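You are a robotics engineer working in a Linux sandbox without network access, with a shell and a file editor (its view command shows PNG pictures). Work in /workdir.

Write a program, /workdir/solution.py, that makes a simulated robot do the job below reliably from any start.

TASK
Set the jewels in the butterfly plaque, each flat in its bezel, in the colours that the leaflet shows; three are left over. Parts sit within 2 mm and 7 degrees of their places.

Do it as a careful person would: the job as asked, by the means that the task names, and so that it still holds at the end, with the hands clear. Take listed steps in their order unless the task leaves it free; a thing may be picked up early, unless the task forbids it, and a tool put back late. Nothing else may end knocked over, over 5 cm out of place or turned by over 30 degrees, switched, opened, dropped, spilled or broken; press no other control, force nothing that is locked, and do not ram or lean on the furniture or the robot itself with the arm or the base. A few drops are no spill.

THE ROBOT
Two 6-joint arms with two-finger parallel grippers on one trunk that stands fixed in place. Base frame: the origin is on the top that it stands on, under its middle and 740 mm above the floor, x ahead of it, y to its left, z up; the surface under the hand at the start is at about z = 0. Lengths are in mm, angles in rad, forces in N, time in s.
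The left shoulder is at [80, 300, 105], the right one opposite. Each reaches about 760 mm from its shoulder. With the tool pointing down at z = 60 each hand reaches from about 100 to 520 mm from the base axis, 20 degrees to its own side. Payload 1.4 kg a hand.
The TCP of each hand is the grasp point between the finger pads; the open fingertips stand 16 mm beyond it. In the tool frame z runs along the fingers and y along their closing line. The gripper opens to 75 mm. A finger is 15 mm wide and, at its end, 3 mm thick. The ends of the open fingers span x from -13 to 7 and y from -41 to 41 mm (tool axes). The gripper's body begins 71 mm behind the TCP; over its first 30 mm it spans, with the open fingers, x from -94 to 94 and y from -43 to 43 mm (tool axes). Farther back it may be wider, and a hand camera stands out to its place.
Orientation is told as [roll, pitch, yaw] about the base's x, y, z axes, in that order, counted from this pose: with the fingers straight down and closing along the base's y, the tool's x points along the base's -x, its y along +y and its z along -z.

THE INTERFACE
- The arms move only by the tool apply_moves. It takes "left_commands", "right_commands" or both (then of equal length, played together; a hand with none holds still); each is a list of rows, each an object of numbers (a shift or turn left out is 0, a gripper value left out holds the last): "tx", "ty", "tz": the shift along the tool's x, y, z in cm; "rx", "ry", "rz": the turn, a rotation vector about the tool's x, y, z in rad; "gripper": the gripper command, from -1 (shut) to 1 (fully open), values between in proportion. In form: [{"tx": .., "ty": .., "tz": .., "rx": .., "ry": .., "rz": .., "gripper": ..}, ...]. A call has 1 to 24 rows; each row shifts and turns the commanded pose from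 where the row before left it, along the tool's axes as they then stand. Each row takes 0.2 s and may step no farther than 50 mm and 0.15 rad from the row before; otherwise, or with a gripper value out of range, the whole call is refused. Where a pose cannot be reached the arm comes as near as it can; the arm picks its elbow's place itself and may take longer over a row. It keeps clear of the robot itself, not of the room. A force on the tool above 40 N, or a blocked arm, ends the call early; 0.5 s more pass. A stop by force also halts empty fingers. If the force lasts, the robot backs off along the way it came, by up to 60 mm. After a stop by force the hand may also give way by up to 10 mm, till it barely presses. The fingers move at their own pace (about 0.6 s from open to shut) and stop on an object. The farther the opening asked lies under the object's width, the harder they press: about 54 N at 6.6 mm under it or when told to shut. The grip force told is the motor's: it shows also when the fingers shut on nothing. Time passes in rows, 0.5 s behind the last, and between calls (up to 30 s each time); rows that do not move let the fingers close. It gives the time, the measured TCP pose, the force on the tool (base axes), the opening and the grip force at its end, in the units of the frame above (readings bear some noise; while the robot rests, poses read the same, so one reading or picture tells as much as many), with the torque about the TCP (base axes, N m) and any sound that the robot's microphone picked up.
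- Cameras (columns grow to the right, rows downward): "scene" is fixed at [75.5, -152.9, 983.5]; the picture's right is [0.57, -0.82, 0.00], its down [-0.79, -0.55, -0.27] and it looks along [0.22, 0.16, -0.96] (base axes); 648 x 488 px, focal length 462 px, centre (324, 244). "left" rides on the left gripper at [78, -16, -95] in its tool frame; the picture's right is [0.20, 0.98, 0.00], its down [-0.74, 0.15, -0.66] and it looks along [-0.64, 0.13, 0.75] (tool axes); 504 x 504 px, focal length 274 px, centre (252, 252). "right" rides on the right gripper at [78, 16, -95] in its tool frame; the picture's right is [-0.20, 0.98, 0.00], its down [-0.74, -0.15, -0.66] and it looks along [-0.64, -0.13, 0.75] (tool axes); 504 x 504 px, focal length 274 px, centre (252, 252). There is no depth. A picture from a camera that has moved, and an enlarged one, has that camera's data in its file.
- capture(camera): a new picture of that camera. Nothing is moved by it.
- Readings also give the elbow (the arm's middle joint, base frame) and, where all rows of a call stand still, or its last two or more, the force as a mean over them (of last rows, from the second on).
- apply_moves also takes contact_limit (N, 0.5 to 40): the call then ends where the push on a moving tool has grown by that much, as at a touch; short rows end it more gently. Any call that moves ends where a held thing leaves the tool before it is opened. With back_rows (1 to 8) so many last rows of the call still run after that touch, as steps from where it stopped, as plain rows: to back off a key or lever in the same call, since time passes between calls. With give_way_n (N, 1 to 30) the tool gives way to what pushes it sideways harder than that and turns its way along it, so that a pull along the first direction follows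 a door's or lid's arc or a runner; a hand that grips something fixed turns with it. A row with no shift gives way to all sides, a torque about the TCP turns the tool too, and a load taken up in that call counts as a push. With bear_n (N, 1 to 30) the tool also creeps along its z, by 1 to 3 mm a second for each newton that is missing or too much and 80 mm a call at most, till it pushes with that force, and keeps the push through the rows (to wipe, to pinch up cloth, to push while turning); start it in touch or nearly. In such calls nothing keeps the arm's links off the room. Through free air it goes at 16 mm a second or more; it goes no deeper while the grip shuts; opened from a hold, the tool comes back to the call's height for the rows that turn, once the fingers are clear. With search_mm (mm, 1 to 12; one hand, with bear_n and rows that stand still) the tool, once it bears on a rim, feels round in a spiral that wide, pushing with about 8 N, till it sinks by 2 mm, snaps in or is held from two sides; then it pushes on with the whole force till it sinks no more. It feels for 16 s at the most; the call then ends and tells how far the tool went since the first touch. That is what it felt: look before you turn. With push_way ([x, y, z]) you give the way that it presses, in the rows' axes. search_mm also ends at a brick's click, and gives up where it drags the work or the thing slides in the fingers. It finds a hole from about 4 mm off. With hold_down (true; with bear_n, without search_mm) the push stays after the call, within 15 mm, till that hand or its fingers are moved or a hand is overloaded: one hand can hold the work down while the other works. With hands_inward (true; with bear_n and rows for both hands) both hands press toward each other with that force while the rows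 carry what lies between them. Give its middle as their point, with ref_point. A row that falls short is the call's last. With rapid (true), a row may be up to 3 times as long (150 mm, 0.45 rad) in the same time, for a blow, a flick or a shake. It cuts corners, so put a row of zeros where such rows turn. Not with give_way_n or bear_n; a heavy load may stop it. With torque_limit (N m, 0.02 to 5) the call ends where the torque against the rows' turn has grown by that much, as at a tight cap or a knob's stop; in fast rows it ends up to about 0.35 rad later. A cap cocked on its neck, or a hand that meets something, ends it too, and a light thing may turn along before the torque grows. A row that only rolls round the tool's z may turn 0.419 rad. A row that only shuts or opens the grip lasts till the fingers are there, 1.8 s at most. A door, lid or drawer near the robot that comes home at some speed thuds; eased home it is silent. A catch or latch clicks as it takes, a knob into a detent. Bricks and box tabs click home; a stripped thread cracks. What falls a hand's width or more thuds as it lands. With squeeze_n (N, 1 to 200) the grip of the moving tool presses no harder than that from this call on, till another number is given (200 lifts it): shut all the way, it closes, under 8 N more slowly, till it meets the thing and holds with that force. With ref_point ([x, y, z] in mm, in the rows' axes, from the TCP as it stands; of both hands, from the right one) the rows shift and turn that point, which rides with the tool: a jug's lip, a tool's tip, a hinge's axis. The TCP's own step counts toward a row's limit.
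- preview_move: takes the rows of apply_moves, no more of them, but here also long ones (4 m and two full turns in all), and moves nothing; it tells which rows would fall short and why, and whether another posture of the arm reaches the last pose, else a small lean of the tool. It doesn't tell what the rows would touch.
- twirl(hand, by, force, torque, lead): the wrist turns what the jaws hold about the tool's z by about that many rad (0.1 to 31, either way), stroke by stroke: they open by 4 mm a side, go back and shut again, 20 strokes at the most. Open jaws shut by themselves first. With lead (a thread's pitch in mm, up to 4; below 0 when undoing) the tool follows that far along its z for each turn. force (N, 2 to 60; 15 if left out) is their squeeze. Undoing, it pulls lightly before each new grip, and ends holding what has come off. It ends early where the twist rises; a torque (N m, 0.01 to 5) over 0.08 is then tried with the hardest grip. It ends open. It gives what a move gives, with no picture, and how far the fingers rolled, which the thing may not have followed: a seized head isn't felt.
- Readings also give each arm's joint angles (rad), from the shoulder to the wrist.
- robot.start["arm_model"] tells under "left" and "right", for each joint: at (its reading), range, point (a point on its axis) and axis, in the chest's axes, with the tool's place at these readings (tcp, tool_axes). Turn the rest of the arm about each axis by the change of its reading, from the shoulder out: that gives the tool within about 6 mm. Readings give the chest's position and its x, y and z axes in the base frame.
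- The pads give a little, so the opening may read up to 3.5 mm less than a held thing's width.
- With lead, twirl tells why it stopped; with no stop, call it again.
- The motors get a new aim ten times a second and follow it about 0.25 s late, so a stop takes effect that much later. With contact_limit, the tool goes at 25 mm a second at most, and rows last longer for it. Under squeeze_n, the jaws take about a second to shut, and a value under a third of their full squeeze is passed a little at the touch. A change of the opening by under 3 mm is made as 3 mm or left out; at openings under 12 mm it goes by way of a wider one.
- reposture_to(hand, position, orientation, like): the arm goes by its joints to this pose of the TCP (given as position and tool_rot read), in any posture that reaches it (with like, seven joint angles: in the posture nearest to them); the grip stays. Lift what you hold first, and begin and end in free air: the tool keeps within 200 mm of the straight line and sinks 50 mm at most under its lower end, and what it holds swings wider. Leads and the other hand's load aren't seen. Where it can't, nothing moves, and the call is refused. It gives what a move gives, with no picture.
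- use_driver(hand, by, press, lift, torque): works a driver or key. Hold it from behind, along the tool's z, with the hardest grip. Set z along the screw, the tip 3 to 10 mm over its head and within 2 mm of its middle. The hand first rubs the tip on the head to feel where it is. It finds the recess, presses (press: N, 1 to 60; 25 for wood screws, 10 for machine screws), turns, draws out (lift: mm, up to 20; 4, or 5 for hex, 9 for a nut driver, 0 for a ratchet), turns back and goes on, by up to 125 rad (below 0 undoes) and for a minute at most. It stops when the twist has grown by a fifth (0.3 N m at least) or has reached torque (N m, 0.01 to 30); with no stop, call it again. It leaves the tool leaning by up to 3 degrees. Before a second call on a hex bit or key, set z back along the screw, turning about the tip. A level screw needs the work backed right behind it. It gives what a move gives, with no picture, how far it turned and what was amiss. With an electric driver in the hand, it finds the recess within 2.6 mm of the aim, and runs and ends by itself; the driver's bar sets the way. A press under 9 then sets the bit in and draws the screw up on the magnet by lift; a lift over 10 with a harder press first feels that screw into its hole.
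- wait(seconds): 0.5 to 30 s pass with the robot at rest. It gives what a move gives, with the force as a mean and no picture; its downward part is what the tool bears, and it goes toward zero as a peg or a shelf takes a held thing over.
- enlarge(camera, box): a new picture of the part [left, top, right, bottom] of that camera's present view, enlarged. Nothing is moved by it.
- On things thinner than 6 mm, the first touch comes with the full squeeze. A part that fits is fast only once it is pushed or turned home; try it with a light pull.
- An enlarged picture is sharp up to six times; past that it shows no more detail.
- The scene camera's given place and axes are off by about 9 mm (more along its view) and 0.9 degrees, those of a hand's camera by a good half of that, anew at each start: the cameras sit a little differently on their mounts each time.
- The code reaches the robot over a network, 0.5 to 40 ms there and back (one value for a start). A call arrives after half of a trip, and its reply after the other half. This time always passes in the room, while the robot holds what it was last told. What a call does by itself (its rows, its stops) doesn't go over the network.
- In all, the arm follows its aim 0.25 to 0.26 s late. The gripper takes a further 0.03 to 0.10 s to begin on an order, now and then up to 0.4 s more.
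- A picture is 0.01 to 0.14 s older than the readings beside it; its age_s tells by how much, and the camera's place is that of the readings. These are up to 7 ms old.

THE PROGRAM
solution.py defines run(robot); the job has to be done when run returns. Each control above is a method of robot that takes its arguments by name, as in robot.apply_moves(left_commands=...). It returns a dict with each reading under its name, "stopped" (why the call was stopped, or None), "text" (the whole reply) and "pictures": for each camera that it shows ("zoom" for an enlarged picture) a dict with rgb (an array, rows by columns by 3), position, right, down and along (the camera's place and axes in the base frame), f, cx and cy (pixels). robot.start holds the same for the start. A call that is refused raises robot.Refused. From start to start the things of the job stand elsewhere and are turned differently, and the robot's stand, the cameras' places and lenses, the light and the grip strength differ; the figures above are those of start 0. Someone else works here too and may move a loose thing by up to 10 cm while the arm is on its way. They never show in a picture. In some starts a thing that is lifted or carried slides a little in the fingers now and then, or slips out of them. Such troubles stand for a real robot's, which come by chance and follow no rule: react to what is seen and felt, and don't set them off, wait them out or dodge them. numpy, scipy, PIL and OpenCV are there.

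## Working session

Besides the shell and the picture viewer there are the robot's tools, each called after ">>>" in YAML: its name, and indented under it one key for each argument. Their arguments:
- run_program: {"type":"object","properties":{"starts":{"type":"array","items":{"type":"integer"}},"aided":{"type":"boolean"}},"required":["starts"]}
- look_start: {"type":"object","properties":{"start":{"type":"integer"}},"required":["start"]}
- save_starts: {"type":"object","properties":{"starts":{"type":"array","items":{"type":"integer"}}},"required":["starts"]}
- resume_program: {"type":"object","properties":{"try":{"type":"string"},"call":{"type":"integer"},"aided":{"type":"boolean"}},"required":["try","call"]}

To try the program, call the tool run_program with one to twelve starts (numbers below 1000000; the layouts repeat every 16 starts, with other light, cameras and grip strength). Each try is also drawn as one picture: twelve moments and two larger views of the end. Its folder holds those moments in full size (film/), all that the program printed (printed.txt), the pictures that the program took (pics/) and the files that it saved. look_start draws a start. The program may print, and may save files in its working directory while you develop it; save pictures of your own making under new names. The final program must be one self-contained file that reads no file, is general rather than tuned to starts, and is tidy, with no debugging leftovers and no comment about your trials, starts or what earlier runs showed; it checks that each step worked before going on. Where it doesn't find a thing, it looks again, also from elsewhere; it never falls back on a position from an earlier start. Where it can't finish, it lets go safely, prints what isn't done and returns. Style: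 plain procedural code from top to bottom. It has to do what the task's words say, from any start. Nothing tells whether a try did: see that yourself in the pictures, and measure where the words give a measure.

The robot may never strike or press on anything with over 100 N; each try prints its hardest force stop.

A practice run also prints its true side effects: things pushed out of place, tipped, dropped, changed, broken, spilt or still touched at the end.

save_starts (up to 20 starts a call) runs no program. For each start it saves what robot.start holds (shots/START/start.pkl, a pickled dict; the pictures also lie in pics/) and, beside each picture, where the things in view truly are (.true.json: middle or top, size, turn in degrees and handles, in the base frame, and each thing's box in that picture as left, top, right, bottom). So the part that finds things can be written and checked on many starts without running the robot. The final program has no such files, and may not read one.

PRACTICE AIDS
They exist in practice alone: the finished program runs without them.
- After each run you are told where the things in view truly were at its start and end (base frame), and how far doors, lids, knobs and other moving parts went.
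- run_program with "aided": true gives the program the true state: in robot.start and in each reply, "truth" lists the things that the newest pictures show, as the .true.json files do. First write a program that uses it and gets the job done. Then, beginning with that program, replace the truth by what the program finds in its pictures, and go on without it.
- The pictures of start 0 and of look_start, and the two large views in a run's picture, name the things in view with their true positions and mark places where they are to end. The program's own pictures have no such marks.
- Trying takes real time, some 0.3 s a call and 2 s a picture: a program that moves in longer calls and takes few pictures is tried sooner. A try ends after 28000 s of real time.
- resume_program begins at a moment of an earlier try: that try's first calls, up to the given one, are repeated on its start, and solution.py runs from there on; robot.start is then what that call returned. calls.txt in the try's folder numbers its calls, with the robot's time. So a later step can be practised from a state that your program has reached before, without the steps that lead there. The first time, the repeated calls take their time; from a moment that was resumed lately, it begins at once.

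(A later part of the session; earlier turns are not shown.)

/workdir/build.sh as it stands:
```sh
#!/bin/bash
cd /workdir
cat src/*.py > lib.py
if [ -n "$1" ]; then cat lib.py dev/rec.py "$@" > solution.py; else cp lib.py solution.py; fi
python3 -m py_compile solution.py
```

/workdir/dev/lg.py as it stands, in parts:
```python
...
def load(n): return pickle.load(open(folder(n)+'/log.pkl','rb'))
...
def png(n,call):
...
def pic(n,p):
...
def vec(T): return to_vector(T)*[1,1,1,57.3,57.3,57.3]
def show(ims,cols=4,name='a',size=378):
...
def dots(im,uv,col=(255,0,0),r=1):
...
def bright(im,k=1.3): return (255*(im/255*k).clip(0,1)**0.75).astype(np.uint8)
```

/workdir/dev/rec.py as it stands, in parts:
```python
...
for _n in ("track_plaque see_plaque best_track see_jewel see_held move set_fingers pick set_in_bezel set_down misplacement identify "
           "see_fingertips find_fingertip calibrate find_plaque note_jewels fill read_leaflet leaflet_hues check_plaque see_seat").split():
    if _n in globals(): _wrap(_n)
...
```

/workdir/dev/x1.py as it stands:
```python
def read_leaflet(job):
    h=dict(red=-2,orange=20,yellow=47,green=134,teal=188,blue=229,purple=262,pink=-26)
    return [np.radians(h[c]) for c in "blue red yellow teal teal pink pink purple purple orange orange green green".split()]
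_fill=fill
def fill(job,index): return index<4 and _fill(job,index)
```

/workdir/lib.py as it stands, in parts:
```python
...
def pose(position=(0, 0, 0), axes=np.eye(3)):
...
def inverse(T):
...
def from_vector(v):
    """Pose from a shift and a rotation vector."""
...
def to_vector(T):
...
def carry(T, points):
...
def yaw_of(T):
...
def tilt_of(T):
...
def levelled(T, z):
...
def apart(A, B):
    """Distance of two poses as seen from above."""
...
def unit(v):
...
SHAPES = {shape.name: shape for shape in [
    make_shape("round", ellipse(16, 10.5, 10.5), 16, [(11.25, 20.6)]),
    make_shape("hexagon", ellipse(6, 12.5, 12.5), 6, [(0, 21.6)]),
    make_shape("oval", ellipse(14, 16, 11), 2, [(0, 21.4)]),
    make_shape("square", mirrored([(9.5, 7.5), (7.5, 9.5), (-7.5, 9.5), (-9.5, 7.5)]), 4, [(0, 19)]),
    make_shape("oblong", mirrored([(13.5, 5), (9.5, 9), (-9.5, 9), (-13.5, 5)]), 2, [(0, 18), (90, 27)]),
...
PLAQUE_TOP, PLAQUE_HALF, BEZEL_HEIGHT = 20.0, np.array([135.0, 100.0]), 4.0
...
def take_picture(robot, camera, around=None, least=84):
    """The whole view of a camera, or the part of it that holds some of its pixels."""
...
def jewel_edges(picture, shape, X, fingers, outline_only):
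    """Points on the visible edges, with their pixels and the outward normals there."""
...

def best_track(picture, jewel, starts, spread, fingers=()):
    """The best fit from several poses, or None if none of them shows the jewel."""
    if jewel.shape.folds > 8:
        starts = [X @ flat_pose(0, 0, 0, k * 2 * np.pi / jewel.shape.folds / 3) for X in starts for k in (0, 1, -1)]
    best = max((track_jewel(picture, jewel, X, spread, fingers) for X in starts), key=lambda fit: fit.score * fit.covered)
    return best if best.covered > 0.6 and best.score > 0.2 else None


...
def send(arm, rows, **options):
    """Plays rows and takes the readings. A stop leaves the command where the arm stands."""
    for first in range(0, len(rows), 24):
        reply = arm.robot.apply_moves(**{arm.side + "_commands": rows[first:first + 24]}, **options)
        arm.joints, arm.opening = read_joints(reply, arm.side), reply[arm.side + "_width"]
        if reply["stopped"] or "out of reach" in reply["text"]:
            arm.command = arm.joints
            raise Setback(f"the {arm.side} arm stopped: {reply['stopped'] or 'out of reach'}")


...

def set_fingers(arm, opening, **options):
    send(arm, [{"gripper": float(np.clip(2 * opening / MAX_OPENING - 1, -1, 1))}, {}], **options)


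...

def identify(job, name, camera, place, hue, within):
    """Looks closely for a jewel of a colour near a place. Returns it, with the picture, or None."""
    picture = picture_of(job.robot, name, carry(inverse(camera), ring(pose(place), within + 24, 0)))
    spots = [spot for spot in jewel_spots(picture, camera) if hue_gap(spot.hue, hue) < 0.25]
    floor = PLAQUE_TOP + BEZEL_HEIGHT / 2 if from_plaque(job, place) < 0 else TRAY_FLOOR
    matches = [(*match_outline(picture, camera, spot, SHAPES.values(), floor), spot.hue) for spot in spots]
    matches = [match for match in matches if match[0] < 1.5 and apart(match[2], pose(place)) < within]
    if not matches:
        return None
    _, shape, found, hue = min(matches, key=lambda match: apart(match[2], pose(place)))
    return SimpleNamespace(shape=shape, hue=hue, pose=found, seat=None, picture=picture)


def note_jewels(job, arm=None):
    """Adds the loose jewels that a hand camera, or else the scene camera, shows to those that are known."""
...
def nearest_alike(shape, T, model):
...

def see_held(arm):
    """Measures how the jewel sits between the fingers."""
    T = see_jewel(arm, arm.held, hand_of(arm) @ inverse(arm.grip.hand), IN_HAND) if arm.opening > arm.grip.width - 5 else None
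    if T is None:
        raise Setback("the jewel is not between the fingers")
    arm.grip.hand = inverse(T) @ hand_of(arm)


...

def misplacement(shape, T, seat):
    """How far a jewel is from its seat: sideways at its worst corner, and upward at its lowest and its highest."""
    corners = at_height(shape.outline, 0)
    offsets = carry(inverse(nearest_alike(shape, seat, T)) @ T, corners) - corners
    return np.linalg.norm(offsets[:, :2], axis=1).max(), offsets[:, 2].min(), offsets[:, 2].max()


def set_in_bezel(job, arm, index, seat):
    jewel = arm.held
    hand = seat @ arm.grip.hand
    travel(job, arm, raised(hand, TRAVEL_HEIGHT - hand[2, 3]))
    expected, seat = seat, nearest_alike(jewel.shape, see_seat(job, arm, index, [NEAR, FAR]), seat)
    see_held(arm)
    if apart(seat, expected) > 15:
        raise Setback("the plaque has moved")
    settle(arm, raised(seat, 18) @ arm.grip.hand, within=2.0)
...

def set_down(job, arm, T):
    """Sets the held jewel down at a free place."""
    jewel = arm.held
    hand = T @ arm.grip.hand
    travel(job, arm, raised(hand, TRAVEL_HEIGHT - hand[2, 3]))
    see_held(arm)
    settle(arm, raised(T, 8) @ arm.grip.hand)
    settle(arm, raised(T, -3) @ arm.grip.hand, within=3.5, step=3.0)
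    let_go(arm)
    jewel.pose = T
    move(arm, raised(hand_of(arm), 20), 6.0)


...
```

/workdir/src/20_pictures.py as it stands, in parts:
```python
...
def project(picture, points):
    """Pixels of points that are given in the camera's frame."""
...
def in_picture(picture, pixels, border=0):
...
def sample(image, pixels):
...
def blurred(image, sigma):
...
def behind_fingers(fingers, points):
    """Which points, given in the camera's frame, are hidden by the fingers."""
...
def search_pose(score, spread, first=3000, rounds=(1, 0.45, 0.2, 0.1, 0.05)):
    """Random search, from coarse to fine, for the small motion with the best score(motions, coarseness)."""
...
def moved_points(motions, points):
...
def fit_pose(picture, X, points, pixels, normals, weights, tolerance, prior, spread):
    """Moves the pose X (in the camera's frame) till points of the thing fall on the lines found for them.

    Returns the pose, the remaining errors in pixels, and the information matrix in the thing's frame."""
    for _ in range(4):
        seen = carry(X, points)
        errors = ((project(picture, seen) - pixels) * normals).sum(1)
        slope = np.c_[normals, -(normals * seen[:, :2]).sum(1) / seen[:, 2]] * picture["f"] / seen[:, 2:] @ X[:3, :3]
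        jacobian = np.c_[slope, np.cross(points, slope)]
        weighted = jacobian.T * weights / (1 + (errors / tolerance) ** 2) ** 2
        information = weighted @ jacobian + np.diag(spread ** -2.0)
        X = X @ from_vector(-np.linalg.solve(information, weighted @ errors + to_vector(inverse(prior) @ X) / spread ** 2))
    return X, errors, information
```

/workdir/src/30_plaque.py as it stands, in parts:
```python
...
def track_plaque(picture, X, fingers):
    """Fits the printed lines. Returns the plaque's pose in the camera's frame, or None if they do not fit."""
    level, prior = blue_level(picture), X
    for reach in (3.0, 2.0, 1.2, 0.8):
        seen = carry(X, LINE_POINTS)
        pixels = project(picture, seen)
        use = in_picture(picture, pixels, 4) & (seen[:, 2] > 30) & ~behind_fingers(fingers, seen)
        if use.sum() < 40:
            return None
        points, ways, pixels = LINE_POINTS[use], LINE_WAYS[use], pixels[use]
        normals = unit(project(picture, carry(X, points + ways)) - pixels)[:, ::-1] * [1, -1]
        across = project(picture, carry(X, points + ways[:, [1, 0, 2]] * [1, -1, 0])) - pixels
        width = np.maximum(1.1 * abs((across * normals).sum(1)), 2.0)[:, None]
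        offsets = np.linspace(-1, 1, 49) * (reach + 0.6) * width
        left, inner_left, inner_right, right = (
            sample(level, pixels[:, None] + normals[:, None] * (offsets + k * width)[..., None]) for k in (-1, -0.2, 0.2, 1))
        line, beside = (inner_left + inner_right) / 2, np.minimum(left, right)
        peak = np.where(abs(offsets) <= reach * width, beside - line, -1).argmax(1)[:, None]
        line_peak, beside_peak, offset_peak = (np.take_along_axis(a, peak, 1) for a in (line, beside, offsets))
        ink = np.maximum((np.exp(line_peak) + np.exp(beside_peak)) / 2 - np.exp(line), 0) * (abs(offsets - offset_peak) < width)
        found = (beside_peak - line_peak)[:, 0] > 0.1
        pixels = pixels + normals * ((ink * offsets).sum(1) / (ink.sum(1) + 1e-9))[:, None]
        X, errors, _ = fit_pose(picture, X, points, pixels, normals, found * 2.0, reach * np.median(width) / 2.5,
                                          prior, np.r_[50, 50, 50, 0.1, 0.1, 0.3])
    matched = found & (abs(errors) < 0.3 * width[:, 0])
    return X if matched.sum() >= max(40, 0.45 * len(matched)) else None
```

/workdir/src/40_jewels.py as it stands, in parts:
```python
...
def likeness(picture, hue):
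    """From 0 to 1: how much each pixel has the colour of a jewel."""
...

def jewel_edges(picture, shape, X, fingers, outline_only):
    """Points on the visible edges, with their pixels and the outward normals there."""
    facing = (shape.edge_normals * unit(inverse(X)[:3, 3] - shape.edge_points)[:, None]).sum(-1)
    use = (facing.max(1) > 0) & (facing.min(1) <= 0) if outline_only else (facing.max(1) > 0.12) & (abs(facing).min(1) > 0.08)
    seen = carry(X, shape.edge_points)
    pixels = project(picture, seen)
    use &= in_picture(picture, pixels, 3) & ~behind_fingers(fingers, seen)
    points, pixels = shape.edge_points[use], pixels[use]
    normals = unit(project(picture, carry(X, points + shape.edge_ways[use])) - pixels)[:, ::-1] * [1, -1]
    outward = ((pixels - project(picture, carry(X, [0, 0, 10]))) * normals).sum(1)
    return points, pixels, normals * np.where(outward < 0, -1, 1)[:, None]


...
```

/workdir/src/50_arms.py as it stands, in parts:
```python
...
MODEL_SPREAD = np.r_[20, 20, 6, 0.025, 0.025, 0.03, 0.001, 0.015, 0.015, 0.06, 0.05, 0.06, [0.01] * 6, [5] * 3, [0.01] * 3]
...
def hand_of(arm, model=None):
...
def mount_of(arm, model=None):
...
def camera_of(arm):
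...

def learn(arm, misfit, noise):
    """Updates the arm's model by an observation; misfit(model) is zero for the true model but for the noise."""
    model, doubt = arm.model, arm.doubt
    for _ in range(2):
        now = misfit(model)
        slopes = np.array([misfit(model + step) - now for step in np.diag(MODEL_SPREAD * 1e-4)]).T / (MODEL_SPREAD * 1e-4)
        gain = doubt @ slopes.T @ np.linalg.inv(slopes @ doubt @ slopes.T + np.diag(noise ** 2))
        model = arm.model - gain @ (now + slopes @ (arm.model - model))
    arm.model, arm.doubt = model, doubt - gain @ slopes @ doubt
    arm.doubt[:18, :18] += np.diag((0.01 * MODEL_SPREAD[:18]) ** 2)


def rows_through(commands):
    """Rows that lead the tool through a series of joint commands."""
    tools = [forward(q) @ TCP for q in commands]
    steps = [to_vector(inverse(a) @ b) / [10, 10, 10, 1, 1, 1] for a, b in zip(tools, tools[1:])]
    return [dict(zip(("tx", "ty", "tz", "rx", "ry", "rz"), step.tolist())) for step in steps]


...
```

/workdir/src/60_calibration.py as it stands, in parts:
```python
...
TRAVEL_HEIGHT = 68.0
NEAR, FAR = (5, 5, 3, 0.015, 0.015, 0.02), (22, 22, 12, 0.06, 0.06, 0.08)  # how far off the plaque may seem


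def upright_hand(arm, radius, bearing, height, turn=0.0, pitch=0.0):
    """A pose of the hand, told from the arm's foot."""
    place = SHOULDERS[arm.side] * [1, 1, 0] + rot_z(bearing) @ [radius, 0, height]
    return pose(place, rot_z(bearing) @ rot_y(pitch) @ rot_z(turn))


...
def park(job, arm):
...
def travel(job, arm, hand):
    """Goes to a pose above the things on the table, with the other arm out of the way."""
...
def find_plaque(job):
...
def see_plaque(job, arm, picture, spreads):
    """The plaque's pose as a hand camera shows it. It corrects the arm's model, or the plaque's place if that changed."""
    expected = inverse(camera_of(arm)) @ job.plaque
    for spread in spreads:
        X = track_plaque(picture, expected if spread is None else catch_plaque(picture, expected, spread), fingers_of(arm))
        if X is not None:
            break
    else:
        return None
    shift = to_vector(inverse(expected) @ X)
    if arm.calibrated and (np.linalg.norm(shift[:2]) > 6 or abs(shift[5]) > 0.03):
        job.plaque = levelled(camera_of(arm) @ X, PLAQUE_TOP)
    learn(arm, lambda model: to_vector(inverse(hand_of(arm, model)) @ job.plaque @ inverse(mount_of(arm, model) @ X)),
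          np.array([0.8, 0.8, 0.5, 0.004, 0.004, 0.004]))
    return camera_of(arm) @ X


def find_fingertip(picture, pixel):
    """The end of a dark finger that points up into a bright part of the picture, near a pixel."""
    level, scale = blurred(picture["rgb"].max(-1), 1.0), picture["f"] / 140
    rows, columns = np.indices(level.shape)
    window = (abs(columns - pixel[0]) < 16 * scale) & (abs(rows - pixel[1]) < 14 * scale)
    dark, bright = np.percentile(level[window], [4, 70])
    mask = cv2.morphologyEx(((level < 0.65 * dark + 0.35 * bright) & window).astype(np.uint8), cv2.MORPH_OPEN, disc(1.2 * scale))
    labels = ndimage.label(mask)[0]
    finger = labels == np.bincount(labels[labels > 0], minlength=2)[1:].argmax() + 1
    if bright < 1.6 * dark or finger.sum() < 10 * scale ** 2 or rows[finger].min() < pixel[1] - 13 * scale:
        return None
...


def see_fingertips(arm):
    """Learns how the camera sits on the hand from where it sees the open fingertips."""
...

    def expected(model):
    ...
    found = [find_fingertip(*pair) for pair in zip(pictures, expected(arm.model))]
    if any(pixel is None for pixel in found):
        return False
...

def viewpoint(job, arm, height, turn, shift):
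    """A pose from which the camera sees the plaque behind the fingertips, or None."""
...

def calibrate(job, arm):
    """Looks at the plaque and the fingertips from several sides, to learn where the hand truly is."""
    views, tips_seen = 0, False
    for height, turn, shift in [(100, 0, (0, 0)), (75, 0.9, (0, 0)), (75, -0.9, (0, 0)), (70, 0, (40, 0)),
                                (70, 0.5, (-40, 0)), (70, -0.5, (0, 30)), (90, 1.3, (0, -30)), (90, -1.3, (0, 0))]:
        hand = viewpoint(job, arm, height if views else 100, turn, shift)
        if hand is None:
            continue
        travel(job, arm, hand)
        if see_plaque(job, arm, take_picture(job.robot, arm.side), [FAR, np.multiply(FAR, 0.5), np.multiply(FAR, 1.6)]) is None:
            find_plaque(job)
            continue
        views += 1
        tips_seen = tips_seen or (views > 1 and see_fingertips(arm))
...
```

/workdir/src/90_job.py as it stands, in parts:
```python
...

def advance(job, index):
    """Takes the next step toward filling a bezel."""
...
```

View /workdir/tmp/a.png

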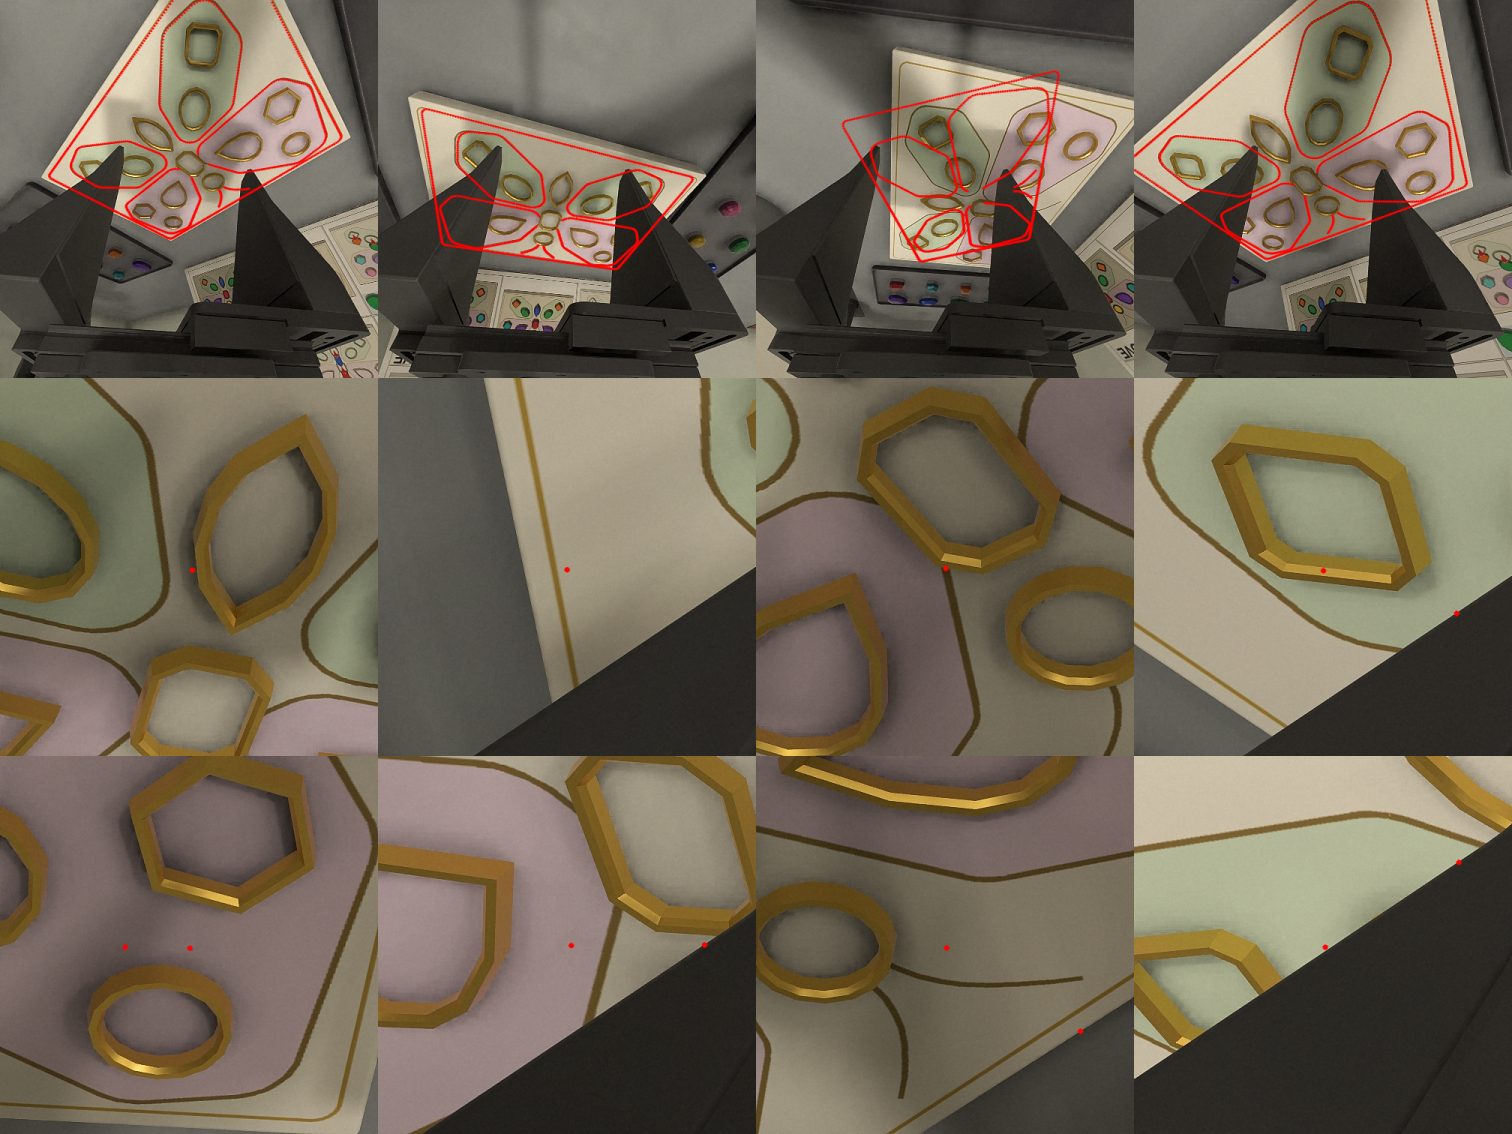

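```bash
cd /workdir
python3 - <<'E'
s=open('src/50_arms.py').read()
a=s.index('def learn(');b=s.index('def rows_through')
s=s[:a]+'''def learn(arm, misfit, noise):
    """Updates the arm's model by an observation, unless it is too surprising. The true model has no misfit."""
    model, doubt = arm.model, arm.doubt
    for _ in range(2):
        now = misfit(model)
        slopes = np.array([misfit(model + step) - now for step in np.diag(MODEL_SPREAD * 1e-4)]).T / (MODEL_SPREAD * 1e-4)
        weight = np.linalg.inv(slopes @ doubt @ slopes.T + np.diag(noise ** 2))
        surprise = now + slopes @ (arm.model - model)
        model = arm.model - doubt @ slopes.T @ weight @ surprise
    if surprise @ weight @ surprise > 45:
        return False
    arm.model, arm.doubt = model, doubt - doubt @ slopes.T @ weight @ slopes @ doubt
    arm.doubt[:18, :18] += np.diag((0.01 * MODEL_SPREAD[:18]) ** 2)
    return True


'''+s[b:]
open('src/50_arms.py','w').write(s)
s=open('src/60_calibration.py').read()
a=s.index('    shift = to_vector(inverse(expected) @ X)');b=s.index('def find_fingertip')
s=s[:a]+'''
    def misfit(model):
        return to_vector(inverse(hand_of(arm, model)) @ job.plaque @ inverse(mount_of(arm, model) @ X))

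    if not learn(arm, misfit, VIEW_NOISE):
        if not arm.calibrated or tilt_of(camera_of(arm) @ X) > 0.05:
            return None
        job.plaque = levelled(camera_of(arm) @ X, PLAQUE_TOP)
        learn(arm, misfit, VIEW_NOISE)
    return camera_of(arm) @ X


'''+s[b:]
s=s.replace('''

def upright_hand''','''VIEW_NOISE = np.array([0.9, 0.9, 0.6, 0.004, 0.004, 0.004])  # the play of the gears, which no reading shows


def upright_hand''',1)
a=s.index('    if any(pixel is None for pixel in found)');b=s.index('def viewpoint')
s=s[:a]+'''    return all(pixel is not None for pixel in found) and learn(
        arm, lambda model: (expected(model) - found).ravel() * 140 / pictures[0]["f"], np.full(4, 0.3))


'''+s[b:]
a=s.index('def calibrate(')
s=s[:a]+'''def learn_arm(job, arm):
    """Looks at the plaque and the fingertips from several sides, to learn where the hand truly is."""
    arm.model, arm.doubt = np.zeros(len(MODEL_SPREAD)), np.diag(MODEL_SPREAD ** 2)
    views, misses, tips_seen = 0, 0, False
    for height, turn, shift in [(100, 0, (0, 0)), (75, 0.9, (0, 0)), (75, -0.9, (0, 0)), (70, 0, (40, 0)),
                                (70, 0.5, (-40, 0)), (70, -0.5, (0, 30)), (90, 1.3, (0, -30)), (90, -1.3, (0, 0))]:
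        hand = viewpoint(job, arm, height if views else 100, turn, shift)
        if hand is not None and misses < 3:
            travel(job, arm, hand)
            seen = see_plaque(job, arm, take_picture(job.robot, arm.side), [FAR, FAR / 2, FAR * 1.6]) is not None
            views, misses = views + seen, misses + (not seen)
            tips_seen = tips_seen or see_fingertips(arm)
            if views >= 3 and tips_seen:
                return True
    return False
'''
s=s.replace("NEAR, FAR = (5, 5, 3, 0.015, 0.015, 0.02), (22, 22, 12, 0.06, 0.06, 0.08)","NEAR, FAR = np.array([[5, 5, 3, 0.015, 0.015, 0.02], [22, 22, 12, 0.06, 0.06, 0.08]])")
open('src/60_calibration.py','w').write(s)
s=open('src/90_job.py').read()
s=s.replace('''def advance(''','''def calibrate(job, arm):
    """Learns an arm's model, and makes sure that nobody moved the plaque meanwhile."""
    for _ in range(4):
        before, learnt = job.plaque, learn_arm(job, arm)
        note_jewels(job)
        park(job, arm)
        find_plaque(job)
        if learnt and apart(before, job.plaque) < 6 and abs(yaw_of(inverse(before) @ job.plaque)) < 0.04:
            job.plaque, arm.calibrated = before, True
            return


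def advance(''').replace('''        calibrate(job, arm)
        note_jewels(job)
''','''        calibrate(job, arm)
''')
open('src/90_job.py','w').write(s)
E
./build.sh dev/x1.py
```

```text
(no output)
```

>>> run_program:
  starts: [3]

```text
start 3: the program ran to its end; ended at 113 s after 388 calls; force stops 0; side effects: none; picture: runs/007_start3/film.png
truly, at the start (base frame, mm): butterfly plaque middle [240.0, 63.0, 12.0], turned -84.0 degrees; yellow round jewel middle [318.0, 273.0, 12.0], turned -9.0 degrees; red oblong jewel middle [192.0, -168.0, 12.0], turned -2.0 degrees; blue marquise jewel middle [254.0, -239.0, 12.0], turned 9.0 degrees; purple teardrop jewel middle [190.0, -236.0, 12.0], turned -19.0 degrees; pink round jewel middle [252.0, 273.0, 12.0], turned -25.0 degrees; teal hexagon jewel middle [258.0, -171.0, 12.0], turned 17.0 degrees; green oval jewel middle [317.0, 341.0, 12.0], turned 13.0 degrees; orange square jewel middle [251.0, 341.0, 12.0], turned 1.0 degrees; purple teardrop jewel middle [391.0, -177.0, 12.0], turned 19.0 degrees; pink round jewel middle [185.0, 340.0, 12.0], turned 4.0 degrees; teal hexagon jewel middle [386.0, -245.0, 12.0], turned 31.0 degrees; green oval jewel middle [384.0, 274.0, 12.0], turned -20.0 degrees; orange square jewel middle [324.0, -174.0, 12.0], turned 1.0 degrees; blue round jewel middle [383.0, 342.0, 12.0], turned -1.0 degrees; green teardrop jewel middle [322.0, -242.0, 12.0], turned 4.0 degrees
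truly, at the end (base frame, mm): butterfly plaque middle [240.0, 63.0, 12.0], turned -84.0 degrees; yellow round jewel middle [318.0, 273.0, 12.0], turned -9.0 degrees; red oblong jewel middle [192.0, -168.0, 12.0], turned -2.0 degrees; blue marquise jewel middle [178.0, 6.0, 29.0], turned 9.0 degrees; purple teardrop jewel middle [190.0, -236.0, 12.0], turned -19.0 degrees; pink round jewel middle [252.0, 273.0, 12.0], turned -25.0 degrees; teal hexagon jewel middle [258.0, -171.0, 12.0], turned 17.0 degrees; green oval jewel middle [317.0, 341.0, 12.0], turned 13.0 degrees; orange square jewel middle [251.0, 341.0, 12.0], turned 1.0 degrees; purple teardrop jewel middle [391.0, -177.0, 12.0], turned 19.0 degrees; pink round jewel middle [185.0, 340.0, 12.0], turned 4.0 degrees; teal hexagon jewel middle [386.0, -245.0, 12.0], turned 31.0 degrees; green oval jewel middle [384.0, 274.0, 12.0], turned -20.0 degrees; orange square jewel middle [324.0, -174.0, 12.0], turned 1.0 degrees; green teardrop jewel middle [322.0, -242.0, 12.0], turned 4.0 degrees; jewel tray middle [289.0, -207.0, 5.0], turned -93.0 degrees
marquise: the jewel is not between the fingers
marquise: the jewel is not between the fingers
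marquise: the jewel is not where it was
marquise: no fitting jewel is within sight and reach
marquise: no fitting jewel is within sight and reach
marquise: no fitting jewel is within sight and reach
marquise: no fitting jewel is within sight and reach
marquise: no fitting jewel is within sight and reach
marquise: no fitting jewel is within sight and reach
marquise: no fitting jewel is within sight and reach
marquise: no fitting jewel is within sight and reach
marquise: no fitting jewel is within sight and reach
calls 388 robot time 113.1 real 263 cpu 22
```

```bash
cd /workdir && cat > dev/tr.py <<'E'
from lg import *
# usage: tr.py run from to  -> trace and picture sheet
n=int(sys.argv[1]);a,b=(int(sys.argv[2]),int(sys.argv[3])) if len(sys.argv)>3 else (0,1e9)
L=load(n);ims={};NS=SimpleNamespace
for e in L:
    if not a<=e['call']<=b: continue
    k=e['kind'];r=e.get('result');err=e.get('error','')
    if k=='move':
        if err: print(e['call'],'move',err);continue
        A=NS(**e['after'][0]);H=hand_of(A);G=e['args'][1];print(e['call'],'  move',A.side[0],G[:3,3].round(1),'err',(H[:3,3]-G[:3,3]).round(1),vec(inverse(G)@H)[3:].round(1),'droop',(A.droop*1000).round())
    elif k=='apply_moves':
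        if e['r']['stopped'] or 'text' in e['r']: print(e['call'],'STOP',e['r']['stopped'],e['r'].get('text','')[:300])
    elif k=='set_fingers': print(e['call'],'fingers',round(e['args'][1],1),'->',e.get('after',[{}])[0].get('opening'),err)
    elif k=='best_track':
        p=e['args'][0];print(p['call'],'    track',e['args'][1]['shape'],len(e['args'][2]),None if r is None else (round(r['covered'],2),round(r['score'],2),vec(inverse(e['args'][2][0])@r['X']).round(1)))
        P=pic(n,p);im=bright(P['rgb']);X=e['args'][2][0] if r is None else r['X']
        dots(im,jewel_edges(P,SHAPES[e['args'][1]['shape']],X,e['args'][4] if len(e['args'])>4 else (),False)[1],(255,0,0) if r is None else (255,255,255),1.2)
        cv2.putText(im,str(p['call']),(5,25),0,0.9,(255,255,0),2);ims[p['call']]=im
    elif k=='see_plaque':
        print(e['call'],'    plaque',None if r is None else vec(inverse(e['after'][0]['plaque'])@r).round(1),'' if np.allclose(e['args'][0]['plaque'],e.get('after',e['args'])[0]['plaque']) else 'MOVED')
        if r is None: p=e['args'][2];im=png(n,p['call']);cv2.putText(im,str(p['call']),(5,25),0,0.9,(255,255,0),2);ims[p['call']]=im
    elif k=='see_held': print(e['call'],'    held',err or vec(inverse(e['after'][0]['grip']['hand'])).round(1))
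    elif k=='misplacement': print(e['call'],'    off',vec(inverse(nearest_alike(SHAPES[e['args'][0]],e['args'][2],e['args'][1]))@e['args'][1]).round(1),np.round(r,1))
    elif k=='identify': print(e['call'],'identify',e['args'][1],e['args'][3].round(),round(np.degrees(e['args'][4])),None if r is None else (r['shape'],vec(r['pose'])[[0,1,5]].round()))
    elif k in('pick','set_in_bezel','set_down','fill','calibrate','see_fingertips','check_plaque'): print(e['call'],k.upper(),r if r is not None else '',err)
if ims: show(list(ims.values())[-20:],5,size=302)
E
python3 dev/tr.py 7 0 110
```

```text
2 CALIBRATE  
2   move r [ 310. -300.  100.] err [ 1.8 -0.1 -1. ] [-0.  -0.1 -0.1] droop [ 0. -5.  2.  5.  0.  1.]
3   move l [199.9 105.9 100. ] err [2.8 1.7 1.5] [ 0.1 -0.3  0.1] droop [-10.   4.   3.  -2.  -2.   9.]
5     plaque [-0. -0.  0. -0.  0. -0.] 
5 SEE_FINGERTIPS True 
7   move l [205.2  59.7  75. ] err [-4.2 -2.4 -3. ] [ 0.2  0.4 -0.2] droop [ 4. -2. -3.  3.  0. -2.]
8   move l [205.2  59.7  75. ] err [0.7 1.3 1.2] [ 0.3  0.1 -0.1] droop [ 1. -4.  5. -7. -3.  2.]
10     plaque [-1.3  0.5  0.1 -0.   0.   0.1] 
10   move l [246.3 108.4  75. ] err [1.  0.4 0.8] [ 0.4 -0.7  0.7] droop [ 1.  6. -2.  1.  2. -3.]
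12     plaque [ 1.3 -1.8 -0.2 -0.   0.  -0. ] 
13 identify scene [595. 130.  15.] -15 None
14 identify scene [591.  38.  15.] -13 None
15 identify scene [582. -18.  15.] -14 None
16 identify scene [583.  84.  15.] 45 None
17 identify scene [ 579. -109.   15.] -14 None
18 identify scene [577. 108.  15.] -90 ('round', array([579., 109.,   7.]))
19 identify scene [575.  57.  15.] -88 ('round', array([577.,  58.,  14.]))
20 identify scene [570. -63.  15.] 45 ('round', array([572., -63.,  17.]))
21 identify scene [573. 229.  15.] 48 None
22 identify scene [565.  83.  15.] 4 ('round', array([568.,  83.,  10.]))
23 identify scene [562. -38.  15.] -89 ('round', array([564., -38.,  17.]))
24 identify scene [560. -87.  15.] -89 ('round', array([563., -87.,  14.]))
25 identify scene [ 554. -110.   15.] 179 None
26 identify scene [550. -61.  15.] 4 ('round', array([552., -61.,   7.]))
27 identify scene [556. 226.  15.] 4 None
28 identify scene [547. 103.  15.] 125 None
29 identify scene [542.  82.  15.] -133 None
30 identify scene [533. 120.  15.] 25 None
31 identify scene [531.  42.  15.] 25 None
32 identify scene [529. -39.  15.] 123 None
33 identify scene [528. -81.  15.] 125 None
34 identify scene [532. 260.  15.] 17 None
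35 identify scene [530. 184.  15.] 18 None
36 identify scene [524. -59.  15.] -133 None
37 identify scene [515. -20.  15.] 24 None
38 identify scene [513. -97.  15.] 23 None
39 identify scene [ 393. -175.   15.] -98 ('teardrop', array([ 392., -176.,   21.]))
40 identify scene [ 390. -242.   15.] -173 ('hexagon', array([ 392., -243.,   31.]))
41 identify scene [395. 283.  15.] 132 ('oval', array([395., 284., 148.]))
42 identify scene [392. 352.  15.] -130 ('round', array([394., 353.,  17.]))
43 identify scene [ 324. -239.   15.] 136 ('teardrop', array([ 321., -239.,    3.]))
44 identify scene [ 328. -171.   15.] 20 ('square', array([ 329., -171.,    0.]))
45 identify scene [ 257. -235.   15.] -131 ('marquise', array([ 258., -236.,    7.]))
46 identify scene [ 262. -167.   15.] -172 ('hexagon', array([ 263., -167.,   17.]))
47 identify scene [256. 126.  32.] 34 None
48 identify scene [252. 277.  15.] -25 None
49 identify scene [205.   8.  32.] 49 None
50 identify scene [ 190. -231.   15.] -98 ('teardrop', array([ 189., -231.,  -20.]))
51 identify scene [ 195. -163.   15.] -1 ('oblong', array([ 196., -164.,  179.]))
52 identify scene [191. 280.  15.] -26 ('oval', array([192., 281., 172.]))
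53 identify scene [191. 344.  15.] -25 None
54 identify scene [182.  62.  32.] 41 None
55 identify scene [182. 148.  32.] 47 None
56   move l [285.6 407.7 100. ] err [-0.3  1.5 -0.9] [ 1.2  0.3 -0.4] droop [ 10.  -1.   1.  -0. -18.  -4.]
59 CALIBRATE  
59   move r [208.6  21.1 100. ] err [-0.2 -1.8 -1.2] [-0.2  0.5 -0.2] droop [ 1. -7. -1.  1.  0.  4.]
61     plaque [ 0. -0.  0.  0.  0. -0.] 
61 SEE_FINGERTIPS True 
63   move r [254.6  28.2  75. ] err [-0.5  1.5  3.6] [-0.2 -0.5  0.2] droop [-0. -2.  7. -3. -5.  2.]
65     plaque [-0.7 -0.8  0.3 -0.1  0.1  0. ] 
65   move r [204.4  67.4  75. ] err [-0.7 -3.5 -1.9] [-0.2  0.4  0.4] droop [  3.   4. -12.   2.  -7.  -8.]
67     plaque [ 1.6  2.  -0.2  0.   0.1 -0.1] 
68 identify scene [594. 130.  15.] -12 None
69 identify scene [591.  38.  15.] -11 None
70 identify scene [582. -18.  15.] -13 None
71 identify scene [573.  83.  15.] 21 None
72 identify scene [ 579. -109.   15.] -14 None
73 identify scene [572. 229.  15.] 48 None
74 identify scene [ 555. -111.   15.] 179 None
75 identify scene [556. 226.  15.] 4 None
76 identify scene [547. 102.  15.] 125 None
77 identify scene [542.  82.  15.] -133 None
78 identify scene [533. 120.  15.] 25 None
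79 identify scene [531.  42.  15.] 26 None
80 identify scene [529. -39.  15.] 126 None
81 identify scene [527. -81.  15.] 124 None
82 identify scene [532. 260.  15.] 18 None
83 identify scene [530. 184.  15.] 18 None
84 identify scene [524. -59.  15.] -133 None
85 identify scene [515. -20.  15.] 24 None
86 identify scene [513. -96.  15.] 23 None
87 identify scene [325. 351.  15.] 135 ('oval', array([326., 352.,  14.]))
88 identify scene [325. 282.  15.] 46 ('round', array([326., 282.,  14.]))
89 identify scene [258. 281.  15.] -26 ('round', array([259., 282.,  17.]))
90 identify scene [258. 350.  15.] 19 ('square', array([259., 351.,   0.]))
91 identify scene [197. 100.  32.] 50 None
92 identify scene [198. -22.  32.] 48 None
93 identify scene [184.  66.  32.] 42 None
94 identify scene [191. 348.  15.] -27 ('round', array([192., 350.,   3.]))
95 identify scene [182. 146.  32.] 50 None
96   move r [ 310. -300.  100.] err [4.2 1.2 1.1] [-0.2 -0.2 -0.2] droop [-4. -8.  6.  2. -5.  2.]
99 FILL False 
99 PICK  the jewel is not between the fingers
99 fingers 75.0 -> 75.0 
100   move r [ 258.3 -235.6   68. ] err [-1.8 -0.5 -1.3] [ 0.3 -0.3 -0.3] droop [  1.   5. -10.  11.  -7.   3.]
101 identify right [ 258. -236.   14.] -132 ('marquise', array([ 267., -238.,    7.]))
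102     track marquise 1 (np.float64(0.92), np.float64(0.48), array([-1.3, -0.2,  1.4, -1.5,  0.7,  1.4]))
102 fingers 33.0 -> 33.4 
103   move r [ 265.3 -238.3   28.9] err [ 1.  -1.   0.8] [-0.6  0.3  0.3] droop [-2. -4.  1.  2.  3.  1.]
104   move r [ 265.2 -238.5   10.9] err [ 0.1  0.3 -1.3] [0.2 0.2 0. ] droop [ -1. -10.   1.   6.  -1.  -1.]
105   move r [ 265.2 -238.5   10.9] err [-1.3 -0.9  2.2] [-0.3  0.2  0.1] droop [-3. -4.  4. -7.  4. -1.]
106   move r [ 265.2 -238.5   10.9] err [ 1.6  1.6 -0.3] [ 0.5 -0.4 -0.2] droop [-1. -4.  3.  1. -3.  1.]
107   move r [ 265.2 -238.5   10.9] err [-0.8 -1.8 -0.1] [-0.6  0.2  0.3] droop [-3. -4.  3. -2.  6. -2.]
109     track marquise 1 (np.float64(0.69), np.float64(0.51), array([-0.5,  0.7, -1.4,  0.2, -0.3,  0.3]))
109   move r [ 264.6 -238.     9.5] err [-0.3  1.3 -0.5] [ 0.3  0.  -0.2] droop [-3. -4.  1.  1.  0.  1.]
110   move r [ 264.6 -238.     9.5] err [-0.9 -1.5  0.9] [-0.2  0.  -0.2] droop [-1.  1.  1. -4.  4.  2.]
```

```bash
cd /workdir && python3 dev/tr.py 7 110 175 | cut -c1-150 | grep -v identify
```

```text
110   move r [ 264.6 -238.     9.5] err [-0.9 -1.5  0.9] [-0.2  0.  -0.2] droop [-1.  1.  1. -4.  4.  2.]
111   move r [ 264.6 -238.     9.5] err [-0.1  2.5 -1. ] [0.4 0.  0.4] droop [-8. -3.  1.  2. -2.  2.]
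112   move r [ 264.6 -238.     9.5] err [ 0.4 -1.4  0.9] [-0.3 -0.2 -0.1] droop [-6.  3.  1.  0.  4.  2.]
114     track marquise 1 (np.float64(0.65), np.float64(0.54), array([ 0.7, -1.2,  0.2,  0.1,  0.1, -0.5]))
114 fingers 0 -> 16.1 
115   move r [ 265.2 -239.9   25.5] err [-1.5 -0.8 -1.9] [-0.   0.4  0. ] droop [-3. -1. -4.  2.  4. -2.]
116     held the jewel is not between the fingers
117     track marquise 1 (np.float64(0.62), np.float64(0.26), array([-0.3, -0.9, -0.6, -3.2,  3.6, -1.7]))
117     track marquise 13 None
117   move r [ 263.7 -240.7   68. ] err [ 0.2 -1.7 -0.5] [ 0.  0. -0.] droop [ 4. -1. -7.  4.  4. -9.]
118     held [ 0.6 -0.4 -6.5 -0.4  0.7 -0.1]
119     track marquise 1 (np.float64(0.71), np.float64(0.52), array([ 0.6, -0.4, -1. , -0.4,  0.7, -0.1]))
119 SET_IN_BEZEL  the jewel is not between the fingers
119   move r [202.5  64.1  68. ] err [-2.   0.7 -0.6] [-0.1 -0.1 -0.3] droop [ -2.   1. -11.   7.   6.   2.]
121     plaque [ 0.7  0.3 -0.   0.1 -0.   0. ] 
121     held the jewel is not between the fingers
122     track marquise 1 None
122     track marquise 13 None
122     held the jewel is not between the fingers
123     track marquise 1 None
123     track marquise 13 None
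123 fingers 75.0 -> 75.0 
148   move r [ 310. -300.  100.] err [1.2 1.2 3.5] [ 0.5 -0.1 -0. ] droop [-1. -2.  6. -6. -3.  1.]
175   move l [366.8 446.5 100. ] err [-0.7 -0.9 -2. ] [-1.2  0.3 -0.2] droop [ 2. -2. -7.  4.  3.  7.]
```

View /workdir/tmp/a.png

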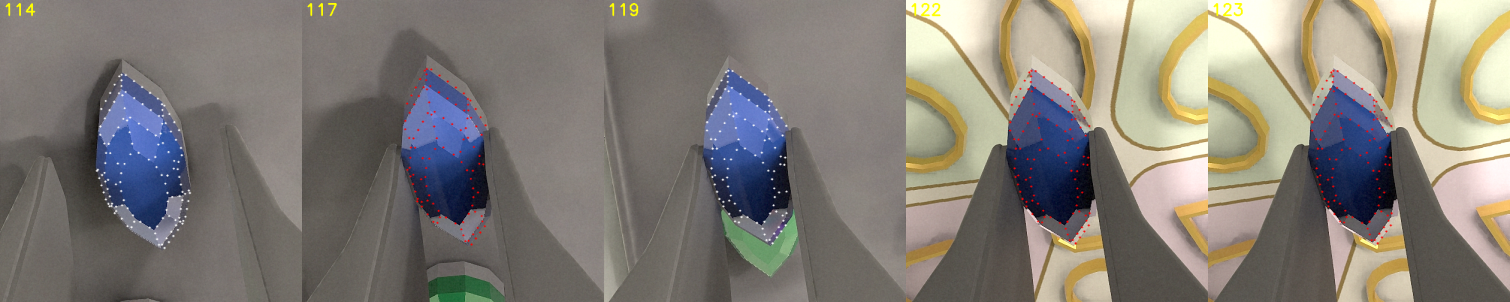

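```bash
cd /workdir
python3 - <<'E'
s=open('src/40_jewels.py').read()
a=s.index('def jewel_edges')
s=s[:a]+'''def jewel_edges(picture, shape, X, fingers):
    """Points on the visible edges, their pixels, the outward normals there, and which lie on the outline."""
    facing = (shape.edge_normals * unit(inverse(X)[:3, 3] - shape.edge_points)[:, None]).sum(-1)
    seen = carry(X, shape.edge_points)
    pixels = project(picture, seen)
    use = (facing.max(1) > 0.1) & (abs(facing).min(1) > 0.06) & in_picture(picture, pixels, 3) & ~behind_fingers(fingers, seen)
    points, pixels = shape.edge_points[use], pixels[use]
    normals = unit(project(picture, carry(X, points + shape.edge_ways[use])) - pixels)[:, ::-1] * [1, -1]
    outward = ((pixels - project(picture, carry(X, [0, 0, 10]))) * normals).sum(1)
    return points, pixels, normals * np.where(outward < 0, -1, 1)[:, None], facing[use].min(1) < 0


def edge_distances(picture):
    """For each of twelve directions, how many pixels away the next edge of about that direction is."""
    level = np.sqrt(blurred(picture["rgb"], 1.1) + 4)
    across, down = (cv2.Sobel(level, cv2.CV_32F, *order) * 100 for order in ((1, 0), (0, 1)))
    noise = np.median(np.hypot(across, down).max(-1))
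    edges = cv2.Canny(across.astype(np.int16), down.astype(np.int16), 2.5 * noise + 15, 4.5 * noise + 30, L2gradient=True) > 0
    twice = np.angle(((across + 1j * down) ** 2).sum(-1))
    return np.array([cv2.distanceTransform((~edges | (np.cos(twice - k * np.pi / 6) < 0.8)).astype(np.uint8), cv2.DIST_L2, 3)
                     for k in range(12)])


def catch_jewel(picture, jewel, X, spread, fingers):
    """Brings a pose of a jewel, which is off by about spread, near to the edges and the colour in the picture."""
    pivot, scale = pose((0, 0, 10)), picture["f"] / X[2, 3]
    points, _, normals, outline = jewel_edges(picture, jewel.shape, X, fingers)
    if outline.sum() < 5:
        return X
    ways = np.round(np.arctan2(normals[:, 1], normals[:, 0]) * 12 / np.pi).astype(int) % 12
    distances, like = edge_distances(picture) / scale, likeness(picture, jewel.hue)
    last = np.array(like.shape[::-1]) - 1

    def score(motions, coarseness):
        pixels = project(picture, carry(X @ pivot, moved_points(motions, points - pivot[:3, 3])))
        on, beyond = (np.clip(p.round().astype(int), 0, last) for p in (pixels, pixels[:, outline] + normals[outline] * 1.5 * scale))
        edges = np.maximum(1 - distances[ways, on[..., 1], on[..., 0]] / (0.35 + 1.6 * coarseness), 0).mean(1)
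        colour = like[on[..., 1], on[..., 0]].mean(1) - like[beyond[..., 1], beyond[..., 0]].mean(1)
        return edges + (0.15 + 0.5 * coarseness) * colour - 0.004 * ((motions / spread) ** 2).sum(1)

    return X @ pivot @ search_pose(score, spread, 2400, (1, 0.5, 0.25, 0.12, 0.06)) @ inverse(pivot)


def track_jewel(picture, jewel, X, spread, fingers):
    """Fits a jewel's facets from a pose X in the camera's frame. Returns the pose and how well it fits, from 0 to 1."""
    prior, scale, rgb = X, picture["f"] / X[2, 3], blurred(picture["rgb"], 0.8)
    for reach in (0.8, 0.6, 0.4, 0.3):
        points, pixels, normals, _ = jewel_edges(picture, jewel.shape, X, fingers)
        if len(points) < 25:
            return 0.0, prior
        offsets = np.arange(-reach * scale - 2, reach * scale + 2.01, 0.5)
        profile = sum(sample(rgb, pixels[:, None] + normals[:, None] * offsets[:, None] + k * scale * normals[:, None, ::-1] * [1, -1])
                      for k in (-0.35, 0, 0.35)) / 3
        change = np.linalg.norm(profile[:, 3:] - profile[:, :-3], axis=-1)
        peak = change[:, 1:-1].argmax(1)[:, None]
        before, top, after = (np.take_along_axis(change, peak + k, 1)[:, 0] for k in range(3))
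        shift = offsets[peak[:, 0]] + 1.25 + 0.25 * (after - before) / np.maximum(2 * top - before - after, 1e-6)
        strength = np.clip(top / (3 + 0.08 * profile.max(-1).mean(1)) - 0.5, 0, 1) * (top >= np.maximum(before, after))
        X, errors = fit_pose(picture, X, points, pixels + normals * (shift * (strength > 0))[:, None], normals,
                             strength * (6 / scale) ** 2, max(reach * scale / 2, 0.7), prior, spread)
    coloured = sample(likeness(picture, jewel.hue), pixels).mean()
    return np.mean(strength * np.exp(-(errors / (0.3 + 0.07 * scale)) ** 2)) * min(coloured / 0.25, 1), X


def find_jewel(picture, jewel, X, spread, fingers):
    """The pose of a jewel that lies within about spread of X, in the camera's frame, or None."""
    fits = [track_jewel(picture, jewel, X, spread, fingers)]
    for factor in (1, 0.5, 1.5, 1):
        start = fits[-1][1] if len(fits) > 3 else X
        fits.append(track_jewel(picture, jewel, catch_jewel(picture, jewel, start, spread * factor, fingers), spread, fingers))
        fits.sort(key=lambda fit: fit[0])
        if fits[-1][0] > 0.45:
            break
    return fits[-1][1] if fits[-1][0] > 0.28 else None
'''
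open('src/40_jewels.py','w').write(s)
s=open('src/20_pictures.py').read()
s=s.replace('''found for them.

    Returns the pose, the remaining errors in pixels, and the information matrix in the thing's frame."""''','''found for them.

    Returns the pose and the remaining errors in pixels."""''').replace("return X, errors, information","return X, errors")
open('src/20_pictures.py','w').write(s)
s=open('src/30_plaque.py').read()
s=s.replace("X, errors, _ = fit_pose","X, errors = fit_pose")
open('src/30_plaque.py','w').write(s)
E
./build.sh; cat > dev/t7.py <<'E'
from lg import *
import time
L=load(7);seen=set();ims=[];rng=np.random.default_rng(0)
for e in L:
    if e['kind']=='best_track' and e['args'][0]['call'] not in seen:
        p=e['args'][0];seen.add(p['call']);P=pic(7,p);j=SimpleNamespace(shape=SHAPES[e['args'][1]['shape']],hue=e['args'][1]['hue']);X0=e['args'][2][0];F=e['args'][4]
        sp=np.array([3,3,3,.08,.08,.08]);t=time.time();X=find_jewel(P,j,X0,sp,F);t=time.time()-t
        if X is None: print(p['call'],None);continue
        ok=0
        for k in range(8):
            Y=find_jewel(P,j,X@from_vector(rng.normal(size=6)*sp*.8),sp,F);ok+=Y is not None and abs(vec(inverse(X)@Y)).max()<1.5
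        print(p['call'],round(track_jewel(P,j,X,sp,F)[0],2),vec(inverse(X0)@X),ok,round(t,2))
        ims+=[dots(bright(P['rgb']),jewel_edges(P,j.shape,X,F)[1],(255,255,0),1.2),np.dstack([(edge_distances(P).min(0)==0)*np.uint8(255)]*3)]
show(ims[-8:],4)
E
python3 dev/t7.py
```

```text
102 0.51 [-1.49 -0.26  1.62 -1.72  0.82  1.33] 8 0.14
109 0.57 [-0.52  0.64 -1.41  0.16 -0.31  0.28] 8 0.14
114 0.58 [ 0.77 -1.19  0.22 -0.01 -0.05 -0.5 ] 8 0.14
117 0.5 [ 0.46 -0.38 -0.7  -0.61  0.55  0.  ] 8 0.13
119 0.55 [ 0.66 -0.39 -1.02 -0.4   0.62 -0.11] 8 0.13
122 0.53 [-0.06  0.01  0.02 -0.07  0.1   0.02] 8 0.13
123 0.52 [-0.06  0.01  0.03 -0.07  0.11  0.02] 8 0.13
```

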